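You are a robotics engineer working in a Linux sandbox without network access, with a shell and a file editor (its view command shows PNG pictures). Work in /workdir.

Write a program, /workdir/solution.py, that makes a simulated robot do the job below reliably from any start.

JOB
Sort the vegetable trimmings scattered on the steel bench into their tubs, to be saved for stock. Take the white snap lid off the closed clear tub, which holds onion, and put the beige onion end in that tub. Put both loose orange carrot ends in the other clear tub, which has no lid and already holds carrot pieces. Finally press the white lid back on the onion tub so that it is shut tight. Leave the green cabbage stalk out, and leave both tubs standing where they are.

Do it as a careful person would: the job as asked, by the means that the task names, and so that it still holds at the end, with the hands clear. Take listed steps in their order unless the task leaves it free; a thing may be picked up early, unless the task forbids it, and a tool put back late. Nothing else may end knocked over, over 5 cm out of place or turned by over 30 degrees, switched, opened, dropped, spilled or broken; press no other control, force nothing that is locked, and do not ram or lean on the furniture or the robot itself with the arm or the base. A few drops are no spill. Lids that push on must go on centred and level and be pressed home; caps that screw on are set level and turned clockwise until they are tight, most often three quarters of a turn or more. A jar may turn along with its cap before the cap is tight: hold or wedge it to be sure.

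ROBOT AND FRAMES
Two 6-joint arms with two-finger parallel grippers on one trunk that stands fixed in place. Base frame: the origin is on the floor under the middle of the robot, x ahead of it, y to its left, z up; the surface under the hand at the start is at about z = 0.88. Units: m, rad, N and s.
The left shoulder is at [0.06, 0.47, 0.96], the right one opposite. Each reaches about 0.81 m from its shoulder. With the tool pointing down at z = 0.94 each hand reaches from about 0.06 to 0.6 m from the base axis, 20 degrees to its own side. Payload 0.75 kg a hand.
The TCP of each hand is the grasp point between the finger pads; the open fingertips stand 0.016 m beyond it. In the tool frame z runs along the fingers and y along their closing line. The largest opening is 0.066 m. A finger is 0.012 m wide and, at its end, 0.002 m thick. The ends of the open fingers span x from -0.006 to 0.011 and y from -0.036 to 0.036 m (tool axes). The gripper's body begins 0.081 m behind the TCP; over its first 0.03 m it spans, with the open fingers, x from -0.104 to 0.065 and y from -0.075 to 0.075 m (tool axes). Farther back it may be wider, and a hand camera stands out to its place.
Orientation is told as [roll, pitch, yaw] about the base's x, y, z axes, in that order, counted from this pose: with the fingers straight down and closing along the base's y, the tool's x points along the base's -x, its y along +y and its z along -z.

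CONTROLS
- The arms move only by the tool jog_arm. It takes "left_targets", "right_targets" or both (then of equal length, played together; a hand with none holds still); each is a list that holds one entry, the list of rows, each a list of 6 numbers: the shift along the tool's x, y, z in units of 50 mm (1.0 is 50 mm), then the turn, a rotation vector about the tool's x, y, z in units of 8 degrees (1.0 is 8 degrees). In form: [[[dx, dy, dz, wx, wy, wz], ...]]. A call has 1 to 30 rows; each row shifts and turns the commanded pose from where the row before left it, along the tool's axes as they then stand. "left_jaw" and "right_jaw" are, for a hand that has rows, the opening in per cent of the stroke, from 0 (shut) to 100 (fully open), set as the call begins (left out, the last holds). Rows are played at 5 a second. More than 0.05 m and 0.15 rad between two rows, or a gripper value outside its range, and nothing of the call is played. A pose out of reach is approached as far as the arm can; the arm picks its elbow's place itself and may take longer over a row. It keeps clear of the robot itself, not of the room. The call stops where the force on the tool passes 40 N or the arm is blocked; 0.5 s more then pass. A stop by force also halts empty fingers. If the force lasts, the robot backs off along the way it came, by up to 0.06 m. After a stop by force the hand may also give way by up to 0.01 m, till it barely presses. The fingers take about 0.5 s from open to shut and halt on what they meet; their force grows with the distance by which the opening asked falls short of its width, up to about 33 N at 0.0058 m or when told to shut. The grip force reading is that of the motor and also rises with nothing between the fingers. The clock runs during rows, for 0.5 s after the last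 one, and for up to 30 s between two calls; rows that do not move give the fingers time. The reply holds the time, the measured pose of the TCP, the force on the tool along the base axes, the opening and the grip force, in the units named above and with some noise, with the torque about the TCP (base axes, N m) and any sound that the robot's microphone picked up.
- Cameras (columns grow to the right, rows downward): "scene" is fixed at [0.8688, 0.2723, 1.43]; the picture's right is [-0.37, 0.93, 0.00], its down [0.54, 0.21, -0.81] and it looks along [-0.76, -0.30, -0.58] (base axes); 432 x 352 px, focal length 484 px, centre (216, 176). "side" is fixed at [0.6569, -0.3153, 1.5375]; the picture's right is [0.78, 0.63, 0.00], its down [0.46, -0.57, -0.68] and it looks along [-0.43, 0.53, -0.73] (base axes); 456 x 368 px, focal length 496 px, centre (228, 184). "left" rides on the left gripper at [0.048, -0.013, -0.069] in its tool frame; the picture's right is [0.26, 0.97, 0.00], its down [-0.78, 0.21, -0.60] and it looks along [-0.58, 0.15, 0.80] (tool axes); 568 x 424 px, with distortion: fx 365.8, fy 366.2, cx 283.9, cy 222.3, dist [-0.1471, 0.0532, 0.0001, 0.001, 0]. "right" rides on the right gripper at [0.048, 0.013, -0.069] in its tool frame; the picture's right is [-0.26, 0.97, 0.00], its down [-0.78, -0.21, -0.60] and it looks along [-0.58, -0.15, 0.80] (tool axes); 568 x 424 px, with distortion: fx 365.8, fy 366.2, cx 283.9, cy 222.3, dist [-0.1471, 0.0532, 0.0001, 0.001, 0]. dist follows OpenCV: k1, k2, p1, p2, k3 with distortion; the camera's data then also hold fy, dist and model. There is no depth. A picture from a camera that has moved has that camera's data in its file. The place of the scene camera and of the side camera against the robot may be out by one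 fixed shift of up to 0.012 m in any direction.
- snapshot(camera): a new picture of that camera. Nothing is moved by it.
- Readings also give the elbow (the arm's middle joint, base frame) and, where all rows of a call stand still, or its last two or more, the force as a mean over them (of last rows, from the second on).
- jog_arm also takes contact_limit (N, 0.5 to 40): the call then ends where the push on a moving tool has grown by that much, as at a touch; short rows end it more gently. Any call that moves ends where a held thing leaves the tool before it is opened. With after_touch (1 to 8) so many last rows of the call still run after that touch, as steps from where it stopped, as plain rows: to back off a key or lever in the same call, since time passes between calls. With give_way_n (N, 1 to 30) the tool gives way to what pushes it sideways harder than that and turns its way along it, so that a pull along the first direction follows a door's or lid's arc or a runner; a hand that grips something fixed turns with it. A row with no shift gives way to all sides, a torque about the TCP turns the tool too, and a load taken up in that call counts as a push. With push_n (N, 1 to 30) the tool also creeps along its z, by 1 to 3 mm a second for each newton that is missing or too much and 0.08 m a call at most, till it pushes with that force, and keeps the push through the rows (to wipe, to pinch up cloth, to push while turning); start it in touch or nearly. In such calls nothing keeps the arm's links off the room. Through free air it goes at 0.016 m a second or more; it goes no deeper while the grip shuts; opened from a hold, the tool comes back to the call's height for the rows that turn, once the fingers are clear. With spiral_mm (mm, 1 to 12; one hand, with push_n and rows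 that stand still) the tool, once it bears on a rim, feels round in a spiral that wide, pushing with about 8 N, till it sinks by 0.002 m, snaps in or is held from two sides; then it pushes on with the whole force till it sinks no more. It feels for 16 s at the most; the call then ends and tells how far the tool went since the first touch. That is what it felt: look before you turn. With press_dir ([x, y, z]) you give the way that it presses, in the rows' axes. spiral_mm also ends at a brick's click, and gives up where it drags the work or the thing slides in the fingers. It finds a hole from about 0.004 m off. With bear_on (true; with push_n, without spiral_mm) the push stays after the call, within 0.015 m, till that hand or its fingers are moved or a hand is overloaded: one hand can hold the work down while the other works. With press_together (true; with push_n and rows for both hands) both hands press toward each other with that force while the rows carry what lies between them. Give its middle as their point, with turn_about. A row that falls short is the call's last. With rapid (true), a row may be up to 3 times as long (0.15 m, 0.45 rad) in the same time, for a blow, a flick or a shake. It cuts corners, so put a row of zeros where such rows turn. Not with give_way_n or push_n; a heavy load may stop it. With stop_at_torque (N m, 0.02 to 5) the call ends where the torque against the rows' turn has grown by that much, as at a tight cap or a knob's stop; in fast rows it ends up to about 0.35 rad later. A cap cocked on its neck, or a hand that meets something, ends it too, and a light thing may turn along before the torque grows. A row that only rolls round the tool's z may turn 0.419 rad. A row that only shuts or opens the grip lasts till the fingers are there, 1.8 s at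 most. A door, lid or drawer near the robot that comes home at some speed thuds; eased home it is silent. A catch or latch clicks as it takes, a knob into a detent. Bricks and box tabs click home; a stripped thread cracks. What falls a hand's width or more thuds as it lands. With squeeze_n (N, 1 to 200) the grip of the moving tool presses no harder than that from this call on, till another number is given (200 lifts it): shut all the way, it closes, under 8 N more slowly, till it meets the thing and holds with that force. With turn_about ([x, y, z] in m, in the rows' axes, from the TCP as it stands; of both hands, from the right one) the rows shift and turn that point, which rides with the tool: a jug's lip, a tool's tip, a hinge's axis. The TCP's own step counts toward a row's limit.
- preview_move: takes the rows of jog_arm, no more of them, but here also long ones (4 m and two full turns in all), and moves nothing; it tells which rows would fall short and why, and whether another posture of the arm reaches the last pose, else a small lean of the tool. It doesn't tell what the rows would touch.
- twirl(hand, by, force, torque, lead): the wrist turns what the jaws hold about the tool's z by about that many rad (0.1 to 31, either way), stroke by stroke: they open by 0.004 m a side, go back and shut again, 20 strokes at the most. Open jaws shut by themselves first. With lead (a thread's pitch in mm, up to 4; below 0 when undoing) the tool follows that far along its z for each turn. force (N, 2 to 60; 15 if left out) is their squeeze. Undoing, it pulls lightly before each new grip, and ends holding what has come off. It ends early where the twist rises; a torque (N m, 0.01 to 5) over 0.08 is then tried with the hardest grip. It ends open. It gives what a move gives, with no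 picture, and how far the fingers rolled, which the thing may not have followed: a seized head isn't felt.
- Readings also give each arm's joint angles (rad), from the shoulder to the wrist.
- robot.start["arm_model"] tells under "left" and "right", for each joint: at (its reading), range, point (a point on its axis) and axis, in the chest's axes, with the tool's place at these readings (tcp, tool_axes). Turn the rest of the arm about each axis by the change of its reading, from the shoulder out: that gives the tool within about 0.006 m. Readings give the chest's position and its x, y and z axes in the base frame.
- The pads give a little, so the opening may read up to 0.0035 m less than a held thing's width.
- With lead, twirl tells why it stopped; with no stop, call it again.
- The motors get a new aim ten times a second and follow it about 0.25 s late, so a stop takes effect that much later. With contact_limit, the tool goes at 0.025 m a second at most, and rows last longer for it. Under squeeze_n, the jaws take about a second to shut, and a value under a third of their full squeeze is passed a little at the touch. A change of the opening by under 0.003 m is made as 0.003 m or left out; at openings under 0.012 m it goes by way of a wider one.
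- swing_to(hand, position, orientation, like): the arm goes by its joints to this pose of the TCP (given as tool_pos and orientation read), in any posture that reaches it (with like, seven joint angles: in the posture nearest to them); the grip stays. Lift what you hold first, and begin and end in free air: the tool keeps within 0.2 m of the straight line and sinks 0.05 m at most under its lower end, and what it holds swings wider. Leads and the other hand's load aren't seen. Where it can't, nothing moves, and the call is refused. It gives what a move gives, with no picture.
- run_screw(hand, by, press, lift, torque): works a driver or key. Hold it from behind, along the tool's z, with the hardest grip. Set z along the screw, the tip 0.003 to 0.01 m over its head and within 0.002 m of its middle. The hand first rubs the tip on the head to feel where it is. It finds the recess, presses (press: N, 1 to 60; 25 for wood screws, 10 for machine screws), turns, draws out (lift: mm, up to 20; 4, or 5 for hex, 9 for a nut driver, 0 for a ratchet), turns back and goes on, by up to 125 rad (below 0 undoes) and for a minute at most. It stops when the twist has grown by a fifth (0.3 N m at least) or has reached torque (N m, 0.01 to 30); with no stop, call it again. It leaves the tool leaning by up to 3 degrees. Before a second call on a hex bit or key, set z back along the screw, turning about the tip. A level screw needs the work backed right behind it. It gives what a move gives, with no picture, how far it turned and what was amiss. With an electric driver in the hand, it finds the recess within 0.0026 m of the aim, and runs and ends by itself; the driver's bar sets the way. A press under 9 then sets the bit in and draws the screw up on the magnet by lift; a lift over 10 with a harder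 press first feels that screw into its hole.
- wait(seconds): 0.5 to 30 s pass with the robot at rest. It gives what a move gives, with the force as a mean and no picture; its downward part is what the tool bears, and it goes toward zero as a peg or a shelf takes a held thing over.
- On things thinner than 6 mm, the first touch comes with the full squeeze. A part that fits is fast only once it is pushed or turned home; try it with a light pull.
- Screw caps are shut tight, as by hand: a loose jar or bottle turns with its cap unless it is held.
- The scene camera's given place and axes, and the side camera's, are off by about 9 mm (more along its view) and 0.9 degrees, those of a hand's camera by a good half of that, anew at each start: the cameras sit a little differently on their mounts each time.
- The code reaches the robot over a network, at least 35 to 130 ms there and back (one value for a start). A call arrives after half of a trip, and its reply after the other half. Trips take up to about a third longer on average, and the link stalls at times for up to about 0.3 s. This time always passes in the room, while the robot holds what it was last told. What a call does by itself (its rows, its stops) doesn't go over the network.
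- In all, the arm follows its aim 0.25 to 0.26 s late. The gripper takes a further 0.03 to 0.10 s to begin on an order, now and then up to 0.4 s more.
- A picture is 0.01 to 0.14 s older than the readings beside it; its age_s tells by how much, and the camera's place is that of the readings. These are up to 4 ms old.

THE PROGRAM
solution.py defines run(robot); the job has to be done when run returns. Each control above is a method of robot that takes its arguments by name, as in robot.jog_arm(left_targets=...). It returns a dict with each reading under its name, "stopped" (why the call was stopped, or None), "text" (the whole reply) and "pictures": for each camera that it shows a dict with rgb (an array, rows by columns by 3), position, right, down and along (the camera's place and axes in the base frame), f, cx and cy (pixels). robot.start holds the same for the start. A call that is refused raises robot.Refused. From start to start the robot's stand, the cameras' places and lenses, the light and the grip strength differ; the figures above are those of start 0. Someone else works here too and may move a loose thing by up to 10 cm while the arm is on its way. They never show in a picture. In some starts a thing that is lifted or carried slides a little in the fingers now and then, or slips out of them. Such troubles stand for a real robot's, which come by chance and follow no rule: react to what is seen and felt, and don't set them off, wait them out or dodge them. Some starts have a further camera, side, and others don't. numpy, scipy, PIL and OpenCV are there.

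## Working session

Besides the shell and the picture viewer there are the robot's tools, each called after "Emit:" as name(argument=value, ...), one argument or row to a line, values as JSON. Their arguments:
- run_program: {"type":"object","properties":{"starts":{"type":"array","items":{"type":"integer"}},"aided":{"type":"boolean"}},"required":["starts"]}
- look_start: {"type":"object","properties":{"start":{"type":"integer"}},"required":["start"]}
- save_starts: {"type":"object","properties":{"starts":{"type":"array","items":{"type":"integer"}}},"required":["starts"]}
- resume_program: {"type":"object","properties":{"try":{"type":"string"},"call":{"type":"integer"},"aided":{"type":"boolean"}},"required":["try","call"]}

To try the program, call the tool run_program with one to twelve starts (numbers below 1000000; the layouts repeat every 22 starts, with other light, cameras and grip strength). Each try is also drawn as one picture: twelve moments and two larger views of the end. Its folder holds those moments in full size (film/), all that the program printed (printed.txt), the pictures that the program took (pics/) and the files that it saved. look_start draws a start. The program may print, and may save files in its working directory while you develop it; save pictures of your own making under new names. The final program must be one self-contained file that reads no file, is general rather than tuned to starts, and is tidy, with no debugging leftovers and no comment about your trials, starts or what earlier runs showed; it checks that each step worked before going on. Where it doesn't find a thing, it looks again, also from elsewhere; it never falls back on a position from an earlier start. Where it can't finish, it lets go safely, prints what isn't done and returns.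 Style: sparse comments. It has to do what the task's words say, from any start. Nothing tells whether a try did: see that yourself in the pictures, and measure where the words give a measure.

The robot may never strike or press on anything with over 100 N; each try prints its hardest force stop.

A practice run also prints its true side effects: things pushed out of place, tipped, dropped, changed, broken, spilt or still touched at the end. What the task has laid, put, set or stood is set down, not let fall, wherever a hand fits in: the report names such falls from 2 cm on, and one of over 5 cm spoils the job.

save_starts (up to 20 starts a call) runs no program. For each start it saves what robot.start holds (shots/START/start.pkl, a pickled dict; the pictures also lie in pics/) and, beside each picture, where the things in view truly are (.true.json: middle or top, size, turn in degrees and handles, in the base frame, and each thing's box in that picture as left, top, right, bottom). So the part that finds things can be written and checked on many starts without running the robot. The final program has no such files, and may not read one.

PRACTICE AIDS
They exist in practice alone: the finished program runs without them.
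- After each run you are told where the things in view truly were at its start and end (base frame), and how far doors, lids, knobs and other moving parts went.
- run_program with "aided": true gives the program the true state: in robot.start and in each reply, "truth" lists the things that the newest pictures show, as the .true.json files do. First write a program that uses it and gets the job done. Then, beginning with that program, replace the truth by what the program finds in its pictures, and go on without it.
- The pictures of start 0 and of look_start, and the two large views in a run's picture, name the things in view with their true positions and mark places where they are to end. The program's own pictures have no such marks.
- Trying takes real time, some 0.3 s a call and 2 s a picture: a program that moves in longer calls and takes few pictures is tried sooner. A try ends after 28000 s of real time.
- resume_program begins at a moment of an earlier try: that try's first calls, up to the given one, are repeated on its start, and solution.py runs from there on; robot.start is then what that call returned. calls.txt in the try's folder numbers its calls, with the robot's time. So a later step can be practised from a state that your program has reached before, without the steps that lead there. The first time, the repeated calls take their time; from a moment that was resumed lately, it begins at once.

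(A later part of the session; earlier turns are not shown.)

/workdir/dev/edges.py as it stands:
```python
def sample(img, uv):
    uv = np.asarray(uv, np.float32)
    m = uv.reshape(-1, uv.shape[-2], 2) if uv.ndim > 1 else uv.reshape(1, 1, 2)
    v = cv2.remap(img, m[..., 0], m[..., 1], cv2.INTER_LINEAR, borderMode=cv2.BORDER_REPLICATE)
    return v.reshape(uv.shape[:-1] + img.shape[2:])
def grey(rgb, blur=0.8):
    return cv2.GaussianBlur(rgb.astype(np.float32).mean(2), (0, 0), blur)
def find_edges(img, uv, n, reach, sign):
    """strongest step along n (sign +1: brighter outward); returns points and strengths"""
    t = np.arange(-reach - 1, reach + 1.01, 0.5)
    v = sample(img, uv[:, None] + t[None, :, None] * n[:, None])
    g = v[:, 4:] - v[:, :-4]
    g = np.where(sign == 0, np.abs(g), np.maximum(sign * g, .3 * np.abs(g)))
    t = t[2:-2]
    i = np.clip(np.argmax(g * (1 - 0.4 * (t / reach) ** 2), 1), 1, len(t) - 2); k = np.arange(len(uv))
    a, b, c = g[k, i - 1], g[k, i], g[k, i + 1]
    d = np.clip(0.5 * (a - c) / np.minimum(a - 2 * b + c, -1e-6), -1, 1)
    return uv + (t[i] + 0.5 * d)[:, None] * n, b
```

View /tmp/v.png

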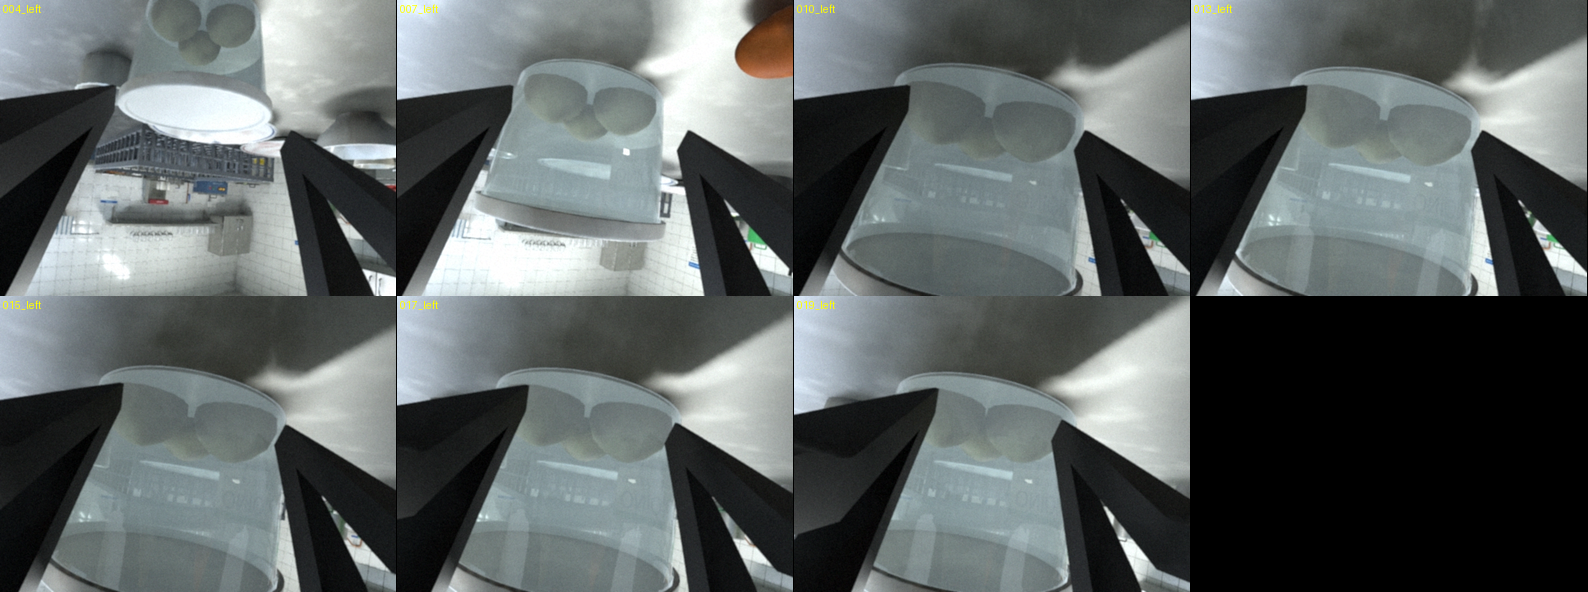

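```bash
cd /workdir/dev; ls -la; cat mk.sh lib0.py kin.py cam.py exp.py
```

```text
total 80
drwxr-xr-x 2 agent agent 4096 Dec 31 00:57 .
drwxr-xr-x 7 agent agent 4096 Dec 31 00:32 ..
-rw-r--r-- 1 agent agent 1223 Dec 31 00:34 cam.py
-rw-r--r-- 1 agent agent 1056 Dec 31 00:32 e1.py
-rw-r--r-- 1 agent agent  780 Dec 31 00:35 e2.py
-rw-r--r-- 1 agent agent  918 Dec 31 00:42 e3.py
-rw-r--r-- 1 agent agent  730 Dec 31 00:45 e4.py
-rw-r--r-- 1 agent agent 1026 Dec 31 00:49 e5.py
-rw-r--r-- 1 agent agent  919 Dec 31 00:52 e6.py
-rw-r--r-- 1 agent agent  779 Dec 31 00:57 e7.py
-rw-r--r-- 1 agent agent 1025 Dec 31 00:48 edges.py
-rw-r--r-- 1 agent agent 6005 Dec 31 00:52 exp.py
-rw-r--r-- 1 agent agent 8339 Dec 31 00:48 eye.py
-rw-r--r-- 1 agent agent 1872 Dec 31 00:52 kin.py
-rw-r--r-- 1 agent agent 3081 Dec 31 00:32 lib0.py
-rw-r--r-- 1 agent agent   86 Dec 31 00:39 mk.sh
-rw-r--r-- 1 agent agent  979 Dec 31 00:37 mont.py
cd /workdir/dev; cat lib0.py kin.py cam.py edges.py eye.py exp.py $1 > ../solution.py
import numpy as np, cv2, pickle, time
from scipy.spatial.transform import Rotation as Rot
from scipy.optimize import least_squares
np.set_printoptions(precision=4, suppress=True, linewidth=200)
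R0 = np.diag([-1., 1., -1.])
UP = np.array([0, 0, 1.])
def unit(v):
    v = np.asarray(v, float); return v / np.linalg.norm(v)
def rotv(v): return Rot.from_rotvec(np.asarray(v, float)).as_matrix()
def logr(R): return Rot.from_matrix(R).as_rotvec()
def from_rpy(o): return Rot.from_euler('xyz', o).as_matrix() @ R0
def to_rpy(R): return Rot.from_matrix(R @ R0).as_euler('xyz')
def aim(az, dip, roll=0.):
    """tool z along azimuth az, dip below level (deg); roll 0: fingers close level, camera below/behind"""
    a, d = np.radians(az), np.radians(dip)
    z = np.array([np.cos(a) * np.cos(d), np.sin(a) * np.cos(d), -np.sin(d)])
    y = np.array([-np.sin(a), np.cos(a), 0])
    R = np.column_stack([np.cross(y, z), y, z])
    return R @ rotv([0, 0, np.radians(roll)])
class Bot:
    def __init__(s, robot):
        s.r = robot; s.last = robot.start; s.log = [('start', {}, robot.start)]
        s.cmd = {h: s.pose(h) for h in ('left', 'right')}
    def pose(s, h):
        return np.array(s.last[h + '_tool_pos']), from_rpy(s.last[h + '_orientation'])
    def call(s, name, **k):
        r = getattr(s.r, name)(**k)
        s.log.append((name, k, r))
        if 'left_tool_pos' in r: s.last = r
        return r
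    def rows(s, h, p, R, step=0.03, turn=0.12, n=None):
        p0, Ra = s.cmd[h]
        w = logr(Ra.T @ R)
        if n is None: n = int(max(1, np.ceil(np.linalg.norm(p - p0) / step), np.ceil(np.linalg.norm(w) / turn)))
        out = []
        for i in range(n):
            Ri = Ra @ rotv(w * i / n)
            out.append(list(Ri.T @ (p - p0) / n / 0.05) + list(np.degrees(w / n) / 8))
        return out
    def move(s, h, p=None, R=None, jaw=None, step=0.03, turn=0.12, hold=0, tag='', **k):
        p = s.cmd[h][0] if p is None else np.asarray(p, float)
        R = s.cmd[h][1] if R is None else R
        rows = s.rows(h, p, R, step, turn) + [[0.] * 6] * hold
        while rows:
            a = {h + '_targets': [rows[:30]]}
            if jaw is not None: a[h + '_jaw'] = jaw
            r = s.call('jog_arm', **a, **k); rows = rows[30:]
            if r['stopped']: break
        s.cmd[h] = (p, R)
        s.show(h, tag)
        if r['stopped']: s.cmd[h] = s.pose(h)
        return r
    def show(s, h, tag=''):
        r = s.last; pm, Rm = s.pose(h); p, R = s.cmd[h]
        extra = [l for l in r['text'].split('\n') if not l.startswith(('t:', 'left_', 'right_', 'chest'))]
        print(f"#{len(s.log)-1} {tag} t={r['t']} {h} p={pm} err={np.round((pm-p)*1000,1)} rot={np.round(np.degrees(logr(Rm@R.T)),1)} F={r[h+'_contact_force']} T={r[h+'_ft_torque']} w={r[h+'_width']} g={r[h+'_grip_force']} stop={r['stopped']}", extra if extra else '')
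    def snap(s, cam):
        return s.call('snapshot', camera=cam)
    def save(s):
        pickle.dump(s.log, open('log.pkl', 'wb'))
def thing(r, name):
    return [t for t in r.get('truth', []) if t['name'] == name]
class Chain:
    def __init__(s, model, chest):
        k = [i for i, a in enumerate(model['axis']) if any(a)]
        s.k = k
        s.q0 = np.array(model['at'])[k]; s.lim = np.array(model['range'])[k]
        s.pt = np.array(model['point'])[k] + chest; s.ax = np.array([unit(model['axis'][i]) for i in k])
        s.p0 = np.array(model['tcp']) + chest
        u, _, v = np.linalg.svd(np.array(model['tool_axes']).T); s.R0 = u @ v
    def fk(s, q):
        R, t = np.eye(3), np.zeros(3); A, P = [], []
        Rs = Rot.from_rotvec(s.ax * (q - s.q0)[:, None]).as_matrix()
        for a, c, Ri in zip(s.ax, s.pt, Rs):
            A.append(R @ a); P.append(R @ c + t)
            t = R @ (c - Ri @ c) + t; R = R @ Ri
        p = R @ s.p0 + t; A = np.array(A); P = np.array(P)
        return p, R @ s.R0, np.vstack([np.cross(A, p - P).T, A.T]), P
    def ik(s, p, R, q, it=60, margin=0.03):
        q = np.array(q, float)
        for _ in range(it):
            pc, Rc, J, _ = s.fk(q)
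            e = np.r_[p - pc, 0.3 * logr(R @ Rc.T)]
            if np.linalg.norm(e) < 1e-5: break
            J[3:] *= 0.3
            dq = np.linalg.solve(J.T @ J + 1e-5 * np.eye(6), J.T @ e)
            q = np.clip(q + dq * min(1, 0.4 / max(np.abs(dq).max(), 1e-9)), s.lim[:, 0] + margin, s.lim[:, 1] - margin)
        return q, np.linalg.norm(e)
def chains(st): return {h: Chain(st['arm_model'][h], np.array(st['chest position'])) for h in ('left', 'right')}
def swing(b, h, p, R, seed, tag='swing'):
    C = b.C[h]
    q, e = C.ik(np.asarray(p, float), R, seed)
    like = np.zeros(7); like[C.k] = q
    r = b.call('swing_to', hand=h, position=list(p), orientation=list(to_rpy(R)), like=list(like))
    b.cmd[h] = (np.asarray(p, float), R); b.show(h, tag); print('   q', q, e, r[h + '_joint angles'])
def dirv(az): return np.array([np.cos(np.radians(az)), np.sin(np.radians(az)), 0])
class Cam:
    def __init__(s, pic):
        s.rgb = pic['rgb']; s.p = np.array(pic['position'], float)
        u, _, v = np.linalg.svd(np.column_stack([pic['right'], pic['down'], pic['along']])); s.R = u @ v
        s.K = np.array([[pic['f'], 0, pic['cx']], [0, pic.get('fy', pic['f']), pic['cy']], [0, 0, 1.]])
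        s.dist = np.array(pic.get('dist', np.zeros(5)), float)
    def project(s, P):
        c = (np.asarray(P, float) - s.p) @ s.R
        x, y = c[..., 0] / c[..., 2], c[..., 1] / c[..., 2]
        k1, k2, p1, p2, k3 = s.dist; r2 = x * x + y * y
        g = 1 + r2 * (k1 + r2 * (k2 + r2 * k3))
        xd = x * g + 2 * p1 * x * y + p2 * (r2 + 2 * x * x); yd = y * g + p1 * (r2 + 2 * y * y) + 2 * p2 * x * y
        return np.stack([s.K[0, 0] * xd + s.K[0, 2], s.K[1, 1] * yd + s.K[1, 2]], -1)
    def rays(s, uv):
        uv = np.asarray(uv, float)
        n = cv2.undistortPointsIter(uv.reshape(-1, 1, 2), s.K, s.dist, None, None, (3, 30, 1e-7)).reshape(-1, 2)
        d = np.c_[n, np.ones(len(n))] @ s.R.T
        return (d / np.linalg.norm(d, axis=1, keepdims=True)).reshape(uv.shape[:-1] + (3,))
    def on_plane(s, uv, z):
        d = s.rays(uv); return s.p + d * ((z - s.p[2]) / d[..., 2])[..., None]
TIP = np.array([.0032, 0, .016])
def boot(robot, pkl='/workdir/shots/0/start.pkl'):
    b = Bot(robot)
    st = robot.start if 'arm_model' in robot.start and 'left' in robot.start['pictures'] and robot.start['t'] == 0 else pickle.load(open(pkl, 'rb'))
    b.st = st; b.C = chains(st); b.E = {h: Eye(h, st['pictures'][h], st) for h in ('left', 'right')}
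    return b
def servo(b, h, p, R, jaw=None, tol=.0008, n=6, step=.02, tag='servo', **k):
    show = b.show; b.show = lambda *a: None
    for i in range(n):
        pm, Rm = b.pose(h); pc, Rc = b.cmd[h]
        if i and np.linalg.norm(p - pm) < tol and np.linalg.norm(logr(R @ Rm.T)) < .012: break
        r = b.move(h, pc + p - pm, R @ Rm.T @ Rc, jaw=jaw, step=step, **k)
        if r['stopped']: break
    b.show = show; pm, Rm = b.pose(h)
    b.show(h, f'{tag} n={i} miss={np.round((pm-p)*1000,1)} {np.round(np.degrees(logr(Rm@R.T)),1)}')
def see_lid(b, h, c, tilt=(0, 0), sd=.012, tilt_sd=.05, shape=None):
    r = b.snap(h); cam = b.E[h].view(r['pictures'][h])
    x, fr, ng, sc = fit_round(cam, shape or LIDTUB, c, tilt, finger_mask(cam, b.last[h + '_width']), sd, tilt_sd)
    pt, Rt = cam.tool
    print('   lid', x[:3], np.round(np.degrees(x[3:]), 1), 'in tool', np.round(((x[:3] - pt) @ Rt - TIP) * 1000, 1), ng, round(fr, 2))
    tell(r)
    return x[:3], x[3:]
def tell(r):
    print('   truth', [(t['name'][5:], t['centre'], t['tilt'], t['yaw']) for t in r.get('truth', []) if t['name'].startswith('food') and t['centre'][1] < .15])
def look(b, *cams):
    for c in cams: r = b.snap(c)
    tell(r)
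def rim_pose(c, tilt, az, r, dz=0., dip=0., roll=90):
    N = rotv([*tilt, 0]); R = N @ aim(az, dip, roll)
    return c + N @ (-dirv(az) * r + [0, 0, dz]) - R @ TIP, R
LAG = np.array([[4, -4], [36, 4], [15, -3], [6, -5], [12, -2], [5, -5]]) / 1000.
def qnow(b, h):
    C = b.C[h]; return C.ik(*b.pose(h), np.array(b.last[h + '_joint angles'])[C.k], margin=-.1)[0]
def plan(b, h, p, R, step, turn, hold=0):
    C = b.C[h]; q = qnow(b, h); p0, Ra = b.pose(h); w = logr(Ra.T @ R)
    if not hasattr(b, 'lag'): b.lag = {k: LAG.copy() for k in b.C}
    lag = q - C.ik(*b.cmd[h], q, margin=-.1)[0]; way = np.zeros(6, int); ref = q.copy()
    n = int(max(1, np.ceil(np.linalg.norm(p - p0) / step), np.ceil(np.linalg.norm(w) / turn)))
    Q = []
    for i in range(1, n + 1):
        q = C.ik(p0 + (p - p0) * i / n, Ra @ rotv(w * i / n), q)[0]; Q.append(q)
    rows = []; pc, Rc = b.cmd[h]
    for i, q in enumerate(Q):
        d = q - ref; d = np.where(np.abs(d) > .0008, d, Q[min(i + 3, n - 1)] - ref); k = np.abs(d) > .0008
        way[k] = np.sign(d[k]); ref = np.where(np.abs(q - ref) > .0008, q, ref)
        lag = np.where(way > 0, b.lag[h][:, 1], np.where(way < 0, b.lag[h][:, 0], lag))
        pn, Rn = C.fk(q - lag)[:2]
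        m = int(max(1, np.ceil(np.linalg.norm(pn - pc) / .048), np.ceil(np.linalg.norm(logr(Rc.T @ Rn)) / .145)))
        wv = logr(Rc.T @ Rn) / m
        for j in range(m): rows.append(list((Rc @ rotv(wv * j)).T @ (pn - pc) / m / .05) + list(np.degrees(wv) / 8))
        pc, Rc = pn, Rn
    return rows + [[0.] * 6] * hold, (pc, Rc), way
def go(b, h, p, R, jaw=None, step=.02, turn=.1, learn=True, hold=0, tag=None, **k):
    rows, cmd, way = plan(b, h, p, R, step, turn, hold)
    while rows:
        a = {h + '_targets': [rows[:30]]}
        if jaw is not None: a[h + '_jaw'] = jaw
        r = b.call('jog_arm', **a, **k); rows = rows[30:]
        if r['stopped']: break
    b.cmd[h] = b.pose(h) if r['stopped'] else cmd
    if learn and not r['stopped']:
        q = qnow(b, h); dq = q - b.C[h].ik(*cmd, q, margin=-.1)[0]
        for j in np.nonzero(way)[0]: b.lag[h][j, int(way[j] > 0)] = dq[j]
    if tag: say(b, h, p, R, tag)
    return r
def say(b, h, p, R, tag):
    r = b.last; pm, Rm = b.pose(h)
    extra = [l for l in r['text'].split('\n') if not l.startswith(('t:', 'left_', 'right_', 'chest', 'left joints', 'right joints'))]
    print(f"#{len(b.log)-1} {tag} {h} p={pm} miss={np.round((pm-p)*1000,1)} {np.round(np.degrees(logr(Rm@R.T)),1)} F={r[h+'_contact_force']} w={r[h+'_width']} g={r[h+'_grip_force']}", r['stopped'] or '', extra or '')
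def servo(b, h, p, R, jaw=None, tol=.001, n=5, step=.02, tag='servo', **k):
    errs = []
    for i in range(n):
        r = go(b, h, p, R, jaw=jaw, step=step, **k); pm, Rm = b.pose(h); errs.append(round(1000 * np.linalg.norm(p - pm), 1))
        if r['stopped'] or np.linalg.norm(p - pm) < tol and np.linalg.norm(logr(R @ Rm.T)) < .012: break
    say(b, h, p, R, f'{tag} {np.array(errs)}')
NEAR = dict(sd=.003, tilt_sd=.015)
def about(p, R, pt, w):
    Q = rotv(w); return pt + Q @ (p - pt), Q @ R
def pinch(b, c, az=38, h='right', r=.057):
    d = dirv(az)
    swing(b, h, c - d * 0.14 + [0, 0, 0.11], aim(az, 12, 90), [.9, 0, 2, 0, -.6, 1.57])
    c, t = see_lid(b, h, c)
    servo(b, h, *rim_pose(c, t, az, .095, .035), jaw=60, n=2)
    c, t = see_lid(b, h, c, t, **NEAR)
    servo(b, h, *rim_pose(c, t, az, .075), jaw=35, n=3)
    servo(b, h, *rim_pose(c, t, az, r), step=.004, n=2)
    b.move(h, jaw=0, hold=6)
    look(b, h)
    return c, t
import glob
def resume(robot, run, n):
    L = pickle.load(open(glob.glob(f'/workdir/runs/{run}*/log.pkl')[0], 'rb'))[:n + 1]
    b = Bot.__new__(Bot); b.r = robot; b.log = L; st = b.st = L[0][2]
    b.C = chains(st); b.E = {h: Eye(h, st['pictures'][h], st) for h in ('left', 'right')}
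    b.last = st; b.cmd = {h: b.pose(h) for h in b.C}; b.lag = {k: LAG.copy() for k in b.C}
    for name, k, r in L[1:]:
        if 'left_tool_pos' in r: b.last = r
        for h in b.C:
            if name == 'swing_to' and k['hand'] == h: b.cmd[h] = np.array(k['position']), from_rpy(k['orientation'])
            elif name == 'jog_arm' and h + '_targets' in k:
                p, R = b.cmd[h]
                for row in k[h + '_targets'][0]:
                    p = p + R @ np.array(row[:3]) * .05; R = R @ rotv(np.radians(np.array(row[3:]) * 8))
                b.cmd[h] = b.pose(h) if r['stopped'] else (p, R)
    return b
```

```bash
cd /workdir/dev; cat edges.py eye.py; cat mont.py; ls /workdir/runs; cat /workdir/shots/0/*scene*.true.json 2>/dev/null | head -100; ls /workdir/shots/0 /workdir/shots/0/pics
```

```text
def sample(img, uv):
    uv = np.asarray(uv, np.float32)
    m = uv.reshape(-1, uv.shape[-2], 2) if uv.ndim > 1 else uv.reshape(1, 1, 2)
    v = cv2.remap(img, m[..., 0], m[..., 1], cv2.INTER_LINEAR, borderMode=cv2.BORDER_REPLICATE)
    return v.reshape(uv.shape[:-1] + img.shape[2:])
def grey(rgb, blur=0.8):
    return cv2.GaussianBlur(rgb.astype(np.float32).mean(2), (0, 0), blur)
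def find_edges(img, uv, n, reach, sign):
    """strongest step along n (sign +1: brighter outward); returns points and strengths"""
    t = np.arange(-reach - 1, reach + 1.01, 0.5)
    v = sample(img, uv[:, None] + t[None, :, None] * n[:, None])
    g = v[:, 4:] - v[:, :-4]
    g = np.where(sign == 0, np.abs(g), np.maximum(sign * g, .3 * np.abs(g)))
    t = t[2:-2]
    i = np.clip(np.argmax(g * (1 - 0.4 * (t / reach) ** 2), 1), 1, len(t) - 2); k = np.arange(len(uv))
    a, b, c = g[k, i - 1], g[k, i], g[k, i + 1]
    d = np.clip(0.5 * (a - c) / np.minimum(a - 2 * b + c, -1e-6), -1, 1)
    return uv + (t[i] + 0.5 * d)[:, None] * n, b
def finger_outline(w):
    P, D, O = [], [], []
    for s in (-1, 1):
        A, B = np.array([-.0017, s * w / 2, .016]), np.array([.0082, s * w / 2, .016])
        B2 = B + [0, s * .002, 0]
        for a, b, n in ((A, B, 8), (A, A + .025 * np.array([-.343, s * .09, -1]), 12), (B2, B2 + .022 * np.array([.209, s * .41, -1]), 12)):
            P += list(a + (b - a) * np.linspace(.12, .87, n)[:, None]); D += [unit(b - a)] * n
            O += [[.002, s * (w / 2 + .002), .006]] * n
    return np.array(P), np.array(D), np.array(O)
def image_normals(cam, P, D, inside):
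    uv = cam.project(P); t = cam.project(P + D * 1e-4) - uv
    n = np.c_[-t[:, 1], t[:, 0]]; n /= np.linalg.norm(n, axis=1, keepdims=True) + 1e-12
    return uv, n * np.where(((uv - cam.project(inside)) * n).sum(1) < 0, -1, 1)[:, None]
import copy, itertools
def moved(cam, p, R):
    c = copy.copy(cam); c.p, c.R = p, R; return c
class Eye:
    def __init__(s, h, pic, rd):
        c = Cam(pic); Rt = from_rpy(rd[h + '_orientation'])
        s.p0, s.R0 = Rt.T @ (c.p - rd[h + '_tool_pos']), Rt.T @ c.R
        P, D, O = finger_outline(rd[h + '_width'])
        g = grey(c.rgb); lg = np.log(g + 8)
        at = lambda x: moved(c, s.p0 + x[:3], rotv(x[3:]) @ s.R0)
        x = np.zeros(6); n = image_normals(at(x), P, D, O)[1]
        G = np.array(list(itertools.product(*[np.arange(-.0135, .0136, .0015)] * 3)))
        U = at(x).project(P[None] - G[:, None])
        x[:3] = G[np.argmax(np.clip(sample(lg, U + 4 * n) - sample(lg, U - 4 * n), -.5, .8).mean(1))]
        for reach in (8, 4, 3):
            uv, n = image_normals(at(x), P, D, O); e, k = find_edges(g, uv, n, reach, 1)
            f = lambda x: np.r_[((at(x).project(P) - e) * n).sum(1) * (k > 8) / .3, x / np.r_[[.006] * 3, [.005] * 3]]
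            r = least_squares(f, x, loss='soft_l1', x_scale=.005); x = r.x
        s.good = np.mean((np.abs(r.fun[:len(P)]) < 3) & (k > 8)); s.x = x
        s.p, s.R = at(x).p, at(x).R
    def view(s, pic):
        c = Cam(pic); Rt = c.R @ s.R0.T; pt = c.p - Rt @ s.p0
        c = moved(c, pt + Rt @ s.p, Rt @ s.R); c.tool = (pt, Rt)
        return c
def finger_mask(cam, w):
    pt, Rt = cam.tool; m = np.zeros(cam.rgb.shape[:2], np.uint8)
    for s in (-1, 1):
        for L0, L1 in ((0, .025), (.025, .05), (.05, .062)):
            P = [[x, s * (w / 2 + y), .017 - L] for L in (L0, L1) for x, y in ((-.003 - .35 * L, .09 * L - .001), (.009 + .25 * L, .09 * L - .001), (.009 + .25 * L, .003 + .45 * L), (-.003 - .35 * L, .003 + .45 * L))]
            P = pt + np.array(P) @ Rt.T
            c = (P - cam.p) @ cam.R; ok = np.hypot(c[:, 0], c[:, 1]) < 2.5 * c[:, 2]
            if ok.sum() > 2: cv2.fillConvexPoly(m, cv2.convexHull(np.clip(cam.project(P[ok]), -3000, 3000).astype(np.int32)), 1)
    return m
def ring_outline(cam, c, N, rings, n=90):
    """silhouette samples of a solid of revolution: rings = [(r, h, which)], which: 'far', 'near' or 'all'"""
    a = np.linspace(0, 2 * np.pi, n, endpoint=False)
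    E = np.c_[np.cos(a), np.sin(a), 0 * a]; T = np.c_[-np.sin(a), np.cos(a), 0 * a]
    eye = (cam.p - c) @ N; P, D, O = [], [], []
    for r, h, which in rings:
        facing = (E @ eye - r) / np.linalg.norm(eye)
        if which == 'auto': which = 'far' if (eye[2] > h) == (h > 0) else 'near'
        k = facing > .03 if which == 'near' else facing < -.03 if which == 'far' else facing < 9
        P += list(E[k] * r + [0, 0, h]); D += list(T[k])
    return np.array(P), np.array(D)
def fit_lid(cam, c, tilt, mask=None, tilt_sd=.1, sd=.03, reaches=(12, 6, 3, 2), rings=((.0605, .005, 'auto'), (.061, -.005, 'auto')), extra=None):
    g = grey(cam.rgb); x = np.r_[c, tilt]; x0 = x.copy(); H, W = g.shape
    for reach in reaches:
        N = rotv([x[3], x[4], 0]); P, D = ring_outline(cam, x[:3], N, rings)
        uv, n = image_normals(cam, x[:3] + P @ N.T, D @ N.T, x[None, :3])
        e, k = find_edges(g, uv, n, reach, -1)
        ok = (k > 6) & (e[:, 0] > 3) & (e[:, 1] > 3) & (e[:, 0] < W - 4) & (e[:, 1] < H - 4)
        if mask is not None: ok &= sample(mask, e) == 0
        f = lambda x: np.r_[((cam.project(x[:3] + P[ok] @ rotv([x[3], x[4], 0]).T) - e[ok]) * n[ok]).sum(1) / .5, (x - x0) / np.r_[[sd] * 3, [tilt_sd] * 2]]
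        r = least_squares(f, x, loss='cauchy', f_scale=max(1, reach / 2), x_scale=[.001] * 3 + [.02] * 2); x = r.x
    return x, np.abs(r.fun[:-5]) / 2, e[ok]
# rings: radius, height, side, sign (-1: darker outward, 0: either), weight in the search, weight in the fit
LID = dict(rings=[(.0605, .005, 'far', -1, 1., 1.), (.061, -.005, 'near', -1, 1., 1.), (.0605, .0045, 'near', -1, .6, 0.)], walls=[])
LIDTUB = dict(rings=LID['rings'] + [(.0503, -.081, 'near', 0, .5, .5)], walls=[(.0503, -.081, .0565, -.005, 0, .5, .5)])
def outline(cam, c, N, shape, n=72):
    a = np.linspace(0, 2 * np.pi, n, endpoint=False)
    E = np.c_[np.cos(a), np.sin(a), 0 * a]; T = np.c_[-np.sin(a), np.cos(a), 0 * a]
    eye = (cam.p - c) @ N; P, D, O, A = [], [], [], []
    for r, h, side, *attr in shape['rings']:
        facing = (E @ eye - r) / np.linalg.norm(eye)
        k = facing > .03 if side == 'near' else facing < -.03 if side == 'far' else facing < 9
        if side == 'far' and eye[2] < h + .002: continue
        P += list(E[k] * r + [0, 0, h]); D += list(T[k]); A += [attr] * k.sum()
        O += list(E[k] * r + [0, 0, 0]) if side == 'near' and h < 0 else [[0, 0, h + .004 * (side == 'near') - .004 * (side == 'far')]] * k.sum()
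    for r0, h0, r1, h1, *attr in shape['walls']:
        cosine = (r0 + (r1 - r0) * (eye[2] - h0) / (h1 - h0)) / np.hypot(*eye[:2])
        if abs(cosine) < .95:
            for b in np.arctan2(eye[1], eye[0]) + np.arccos(cosine) * np.array([-1, 1]):
                e = np.array([np.cos(b), np.sin(b), 0]); lo, hi = e * r0 + [0, 0, h0], e * r1 + [0, 0, h1]
                for t in np.linspace(.08, .8, 9):
                    P.append(lo + (hi - lo) * t); D.append(unit(hi - lo)); O.append([0, 0, P[-1][2]]); A.append(attr)
    P = np.array(P); uv, nn = image_normals(cam, c + P @ N.T, np.array(D) @ N.T, c + np.array(O) @ N.T)
    return P, uv, nn, np.array(A)
def tilted(t): return Rot.from_rotvec(np.concatenate([t, 0 * t[..., :1]], -1)).as_matrix()
def fit_round(cam, shape, c, tilt, mask, sd, tilt_sd, tries=24):
    rng = np.random.default_rng(0)
    x0 = np.r_[c, tilt]; S0 = np.r_[np.ones(3) * sd, tilt_sd, tilt_sd]
    lum = np.log(cam.rgb.astype(np.float32).mean(2) + 20); sharp = cv2.GaussianBlur(lum, (0, 0), .8)
    free = cv2.erode((mask == 0).astype(np.uint8), np.ones((5, 5)), borderValue=0, borderType=cv2.BORDER_CONSTANT).astype(np.float32)
    def place(X, P): return cam.project(X[:, None, :3] + np.einsum('nij,pj->npi', tilted(X[:, 3:]), P))
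    def score(X, P, n, A, img, k):
        U = place(X, P); d = (sample(img, U + k * n) - sample(img, U - k * n)) / .07
        v = np.where(A[:, 0] == 0, np.tanh(np.abs(d) * 1.5), np.maximum(np.tanh(A[:, 0] * d), .5 * np.tanh(np.abs(d))))
        seen = sample(free, U)
        return (v * seen + .45 * (1 - seen)) @ A[:, 1] - .5 * (((X - x0) / S0) ** 2).sum(1)
    def settle(x, reaches, col):
        P, uv, n, A = outline(cam, x[:3], tilted(x[3:]), shape)
        for reach in reaches:
            U = place(x + np.r_[np.zeros((1, 5)), np.diag(S0) * .01], P)
            J = ((U[1:] - U[0]) * n).sum(2).T * 100
            e, k = find_edges(sharp, U[0], n, reach, A[:, :1] * (reach > 2.5)); r = ((e - U[0]) * n).sum(1)
            seen = (sample(free, U[0]) > .99) & (A[:, col] > 0); w0 = seen * A[:, col] * np.clip(k / .05, 0, 1); d = np.zeros(5)
            for s in (reach, reach / 2, reach / 4):
                w = w0 / (1 + ((r - J @ d) / s) ** 2) / max(.6, reach / 4) ** 2
                d = np.linalg.solve(J.T @ (J * w[:, None]) + np.eye(5), J.T @ (w * r) + (x0 - x) / S0)
            x = x + d * S0
        good = seen & (np.abs(r - J @ d) < .8) & (k > .015)
        return x, good.sum() / max(seen.sum(), 1), good.sum(), score(x[None], P, n, A, sharp, 1.2)[0]
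    P, uv, n, A = outline(cam, x0[:3], tilted(x0[3:]), shape)
    X = x0 + rng.standard_normal((3000, 5)) * S0; X[0] = x0
    X = X[np.argsort(-score(X, P, n, A, cv2.GaussianBlur(lum, (0, 0), 3), 5))[:tries]]
    best = max((settle(x, (12, 8, 5, 3, 3), 1) for x in np.r_[x0[None], X]), key=lambda f: f[3])
    return settle(best[0], (3, 2, 2), 2)
import sys, glob, os
from PIL import Image, ImageDraw
run=sorted(glob.glob(f'/workdir/runs/{sys.argv[1]}*'))[-1]
cols=int(sys.argv[2]); sc=float(sys.argv[3]); sel=sys.argv[4:]
fs=sorted(glob.glob(run+'/pics/*.png'))
if sel and sel[0].startswith('>'): fs=[f for f in fs if int(os.path.basename(f)[:3])>int(sel[0][1:])]; sel=sel[1:]
if sel and sel[0].startswith('<'): fs=[f for f in fs if int(os.path.basename(f)[:3])<int(sel[0][1:])]; sel=sel[1:]
if sel and sel[0].startswith('-'): fs=fs[int(sel[0]):]; sel=sel[1:]
if sel: fs=[f for f in fs if any(s in os.path.basename(f) for s in sel)]
W,H=int(568*sc),int(424*sc)
M=Image.new('RGB',(W*cols,H*((len(fs)+cols-1)//cols)))
for k,f in enumerate(fs):
    im=Image.open(f).convert('RGB'); r=min(W/im.width,H/im.height); im=im.resize((int(im.width*r),int(im.height*r)),Image.LANCZOS)
    ImageDraw.Draw(im).text((3,3),os.path.basename(f)[:-4],fill=(255,255,0)); M.paste(im,(k%cols*W,k//cols*H))
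M.save('/tmp/v.png'); print(run,len(fs))
003_start0
004_start0
005_start0
006_start0
007_start0
008_start0
009_start0
010_start0
/workdir/shots/0:
pics
start.pkl

/workdir/shots/0/pics:
000_left.json
000_left.png
000_left.true.json
000_right.json
000_right.png
000_right.true.json
000_scene.json
000_scene.png
000_scene.true.json
000_side.json
000_side.png
000_side.true.json
```

View /workdir/start0/pics/000_scene.png

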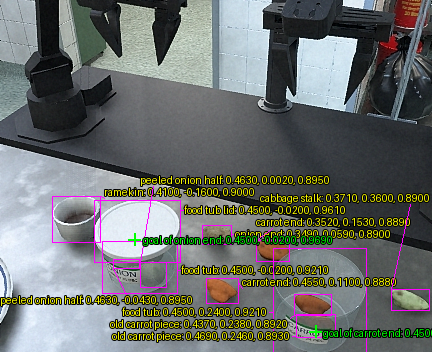

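```bash
cd /workdir; cat shots/0/pics/000_scene.true.json | python3 -c "
import json,sys
for t in json.load(sys.stdin): print(t)"; for i in 3 4 5 6 7; do echo "--- e$i"; cat dev/e$i.py; done; tail -40 runs/009_start0/printed.txt | cut -c1-330
```

```text
time_s
things
--- e3
NEAR = dict(reaches=(8, 5, 3, 2), sd=.001, tilt_sd=.01)
def run(robot):
    b = boot(robot)
    c = np.array(thing(robot.start, 'food tub lid')[0]['centre'])
    b.move('left', [0.3, 0.3, 1.15])
    az = 38; d = dirv(az)
    swing(b, 'right', c - d * 0.14 + [0, 0, 0.11], aim(az, 12, 90), [.9, 0, 2, 0, -.6, 1.57])
    c, t = see_lid(b, 'right', c)
    servo(b, 'right', *rim_pose(c, t, az, .095, .035), jaw=60)
    c, t = see_lid(b, 'right', c, t)
    servo(b, 'right', *rim_pose(c, t, az, .072), jaw=35)
    see_lid(b, 'right', c, t, **NEAR)
    servo(b, 'right', *rim_pose(c, t, az, .056), step=.004)
    see_lid(b, 'right', c, t, **NEAR)
    b.move('right', jaw=0, hold=6)
    see_lid(b, 'right', c, t, **NEAR)
    p, R = b.pose('right')
    for i in range(1, 4):
        go(b, 'right', p + [0, 0, .01 * i], R, step=.003, learn=False, tag='lift')
        look(b, 'right')
    look(b, 'scene', 'side')
    b.save()
--- e4
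def run(robot):
    b = boot(robot)
    c = np.array(thing(robot.start, 'food tub lid')[0]['centre'])
    b.move('left', [0.3, 0.3, 1.15])
    az = 38; d = dirv(az); s = dirv(az + 90)
    c, t = pinch(b, c, az)
    p, R = b.pose('right'); tip = p + R @ TIP
    for name, w, dz in (('fardown', s * .2, 0), ('farup', -s * .12, -.012), ('roll', d * .2, -.003)):
        P, Q = about(p, R, tip, w)
        go(b, 'right', P + [0, 0, dz], Q, step=.003, turn=.03, learn=False, tag=name); print(b.last['right_ft_torque'])
        look(b, 'right')
        go(b, 'right', p + [0, 0, .008], R, step=.003, turn=.03, learn=False, tag='lift')
        look(b, 'right')
        go(b, 'right', p, R, step=.003, turn=.03, learn=False)
    b.save()
--- e5
def run(robot):
    b = boot(robot)
    c0 = np.array(thing(robot.start, 'food tub lid')[0]['centre'])
    b.move('left', [0.3, 0.25, 1.15])
    az = 38; d = dirv(az); s = dirv(az + 90)
    c, t = pinch(b, c0, az)
    p, R = b.pose('right'); tip = p + R @ TIP
    RL = aim(-55, 60)
    servo(b, 'left', c0 + [-.03, .07, .11], RL, n=1, step=.03)
    cl, tl = see_lid(b, 'left', c0, sd=.015)
    servo(b, 'left', cl + [0, 0, .02] - RL @ TIP + d * .0, RL, jaw=0, n=2)
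    pl = cl + [0, 0, .005] - RL @ TIP
    go(b, 'left', pl - [0, 0, .03], RL, step=.004, learn=False, tag='press')
    look(b, 'side')
    for dz in (.008, .016, .026):
        go(b, 'right', p + [0, 0, dz], R, step=.003, turn=.03, learn=False, tag='lift'); print(b.last['left_contact_force'])
        look(b, 'right')
    go(b, 'right', p, R, step=.003, turn=.03, learn=False)
    go(b, 'left', pl + [0, 0, .04], RL, step=.01, learn=False)
    go(b, 'right', p + [0, 0, .015], R, step=.003, turn=.03, learn=False, tag='lift')
    look(b, 'right')
    b.save()
--- e6
def run(robot):
    b = resume(robot, '008', 13)
    c0 = np.array([.454, -.017, .962])
    p, R = b.pose('right')
    az = -60; RL = aim(az, 50); d = dirv(az)
    servo(b, 'left', c0 - d * .10 + [0, 0, .06], RL, n=1, step=.03)
    cl, tl = see_lid(b, 'left', c0, sd=.015)
    servo(b, 'left', *rim_pose(cl, tl, az, .075, -.045, 50, 0), n=2)
    cl, tl = see_lid(b, 'left', cl, tl, sd=.005, tilt_sd=.02)
    servo(b, 'left', *rim_pose(cl, tl, az, .052, -.062, 50, 0), n=2, step=.01)
    look(b, 'left')
    pl, RL = rim_pose(cl, tl, az, .040, -.062, 50, 0)
    go(b, 'left', pl, RL, step=.003, learn=False, tag='in')
    look(b, 'left')
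    b.move('left', jaw=80, hold=5)
    look(b, 'left', 'side')
    for dz in (.008, .016, .026):
        go(b, 'right', p + [0, 0, dz], R, step=.003, turn=.03, learn=False, tag='lift'); print(b.last['left_contact_force'], b.last['left_width'])
        look(b, 'right')
    b.save()
--- e7
def run(robot):
    b = boot(robot)
    c0 = np.array(thing(robot.start, 'food tub lid')[0]['centre'])
    b.move('right', [0.28, -0.3, 1.15])
    az = -62; RL = aim(az, 45); d = dirv(az)
    servo(b, 'left', c0 - d * .12 + [0, 0, .04], RL, n=1, step=.03)
    cl, tl = see_lid(b, 'left', c0, sd=.015, tilt_sd=.08)
    servo(b, 'left', *rim_pose(cl, tl, az, .085, -.04, 45, 0), n=2)
    cl, tl = see_lid(b, 'left', cl, tl, sd=.008, tilt_sd=.03)
    servo(b, 'left', *rim_pose(cl, tl, az, .055, -.068, 45, 0), n=2, step=.01)
    look(b, 'left')
    pl, RL = rim_pose(cl, tl, az, .030, -.068, 45, 0)
    go(b, 'left', pl, RL, step=.003, learn=False, tag='in')
    look(b, 'left')
    for j in (92, 84, 70):
        b.move('left', jaw=j, hold=3)
        look(b, 'left')
    b.save()
#14 servo [8.7] left p=[0.4047 0.0711 1.0305] miss=[0.7 1.5 8.5] [-0.9 -0.7  0.3] F=[-0.7, -1.7, 7.2] w=0.066 g=0.0  
   lid [ 0.4596 -0.0152  0.9595] [-1.6  6.4] in tool [-31.6   3.8 105.5] 47 0.58
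   truth [('tub', [0.454, -0.017, 0.922], 0, 91.0), ('tub lid', [0.454, -0.017, 0.962], 0, 91.0)]
#17 servo [3.1 2. ] left p=[0.4169 0.0556 0.9313] miss=[ 1.9 -0.1 -0.3] [ 0.1 -0.3  0.2] F=[-2.9, 1.6, 3.3] w=0.066 g=0.0  
   lid [ 0.4691 -0.0081  0.963 ] [-2.9  5.6] in tool [-86.9  10.2   8.6] 58 0.84
   truth [('tub', [0.454, -0.017, 0.922], 1, 91.0), ('tub lid', [0.454, -0.017, 0.962], 1, 91.0)]
#20 servo [2.5 1.9] left p=[0.4357 0.0397 0.9159] miss=[ 1.1 -1.6  0.1] [-0.2  0.   0.1] F=[-14.8, 12.7, -0.2] w=0.066 g=0.0  
   truth [('tub', [0.454, -0.017, 0.922], 1, 91.0), ('tub lid', [0.454, -0.017, 0.962], 1, 91.0)]
#22 in left p=[0.4412 0.0316 0.9168] miss=[0.6 0.7 1. ] [-0.2  0.2  0.1] F=[-15.9, 17.6, 1.1] w=0.066 g=0.0  
   truth [('tub', [0.458, -0.02, 0.922], 1, 90.0), ('tub lid', [0.458, -0.02, 0.962], 1, 90.0)]
#24  t=26.1 left p=[0.4428 0.0328 0.9157] err=[3. 5. 1.] rot=[0.2 0.  0.2] F=[-11.3, 14.6, 1.4] T=[-0.15, -0.13, 0.21] w=0.0535 g=2.3 stop=None ["left joints allow a turn about the tool's z of: [2.443, -3.665]"]
   truth [('tub', [0.46, -0.023, 0.922], 1, 89.0), ('tub lid', [0.46, -0.022, 0.962], 1, 89.0)]
#27 lift right p=[ 0.4038 -0.0774  0.9697] miss=[ 1.5 -2.9 -3.8] [-1.  -0.2 -0.5] F=[9.0, 8.9, -12.2] w=0.0086 g=32.9  
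[-12.0, 13.1, 0.9] 0.0531
   truth [('tub', [0.457, -0.025, 0.924], 3, 87.0), ('tub lid', [0.458, -0.023, 0.964], 3, 87.0)]
#29 lift right p=[ 0.4035 -0.0761  0.9771] miss=[ 1.2 -1.6 -4.4] [-0.9 -0.1 -0.1] F=[1.3, -3.6, -13.5] w=0.0086 g=33.0  
[-10.4, 10.9, 0.6] 0.0531
   truth [('tub', [0.457, -0.025, 0.93], 4, 87.0), ('tub lid', [0.458, -0.023, 0.97], 4, 87.0)]
#31 lift right p=[ 0.404  -0.0754  0.987 ] miss=[ 1.7 -0.9 -4.5] [-0.7  0.3 -0.3] F=[-1.4, -3.7, -13.3] w=0.0086 g=32.9  
[-8.9, 9.1, 1.4] 0.0531
   truth [('tub', [0.457, -0.024, 0.939], 4, 86.0), ('tub lid', [0.459, -0.022, 0.979], 4, 86.0)]
```

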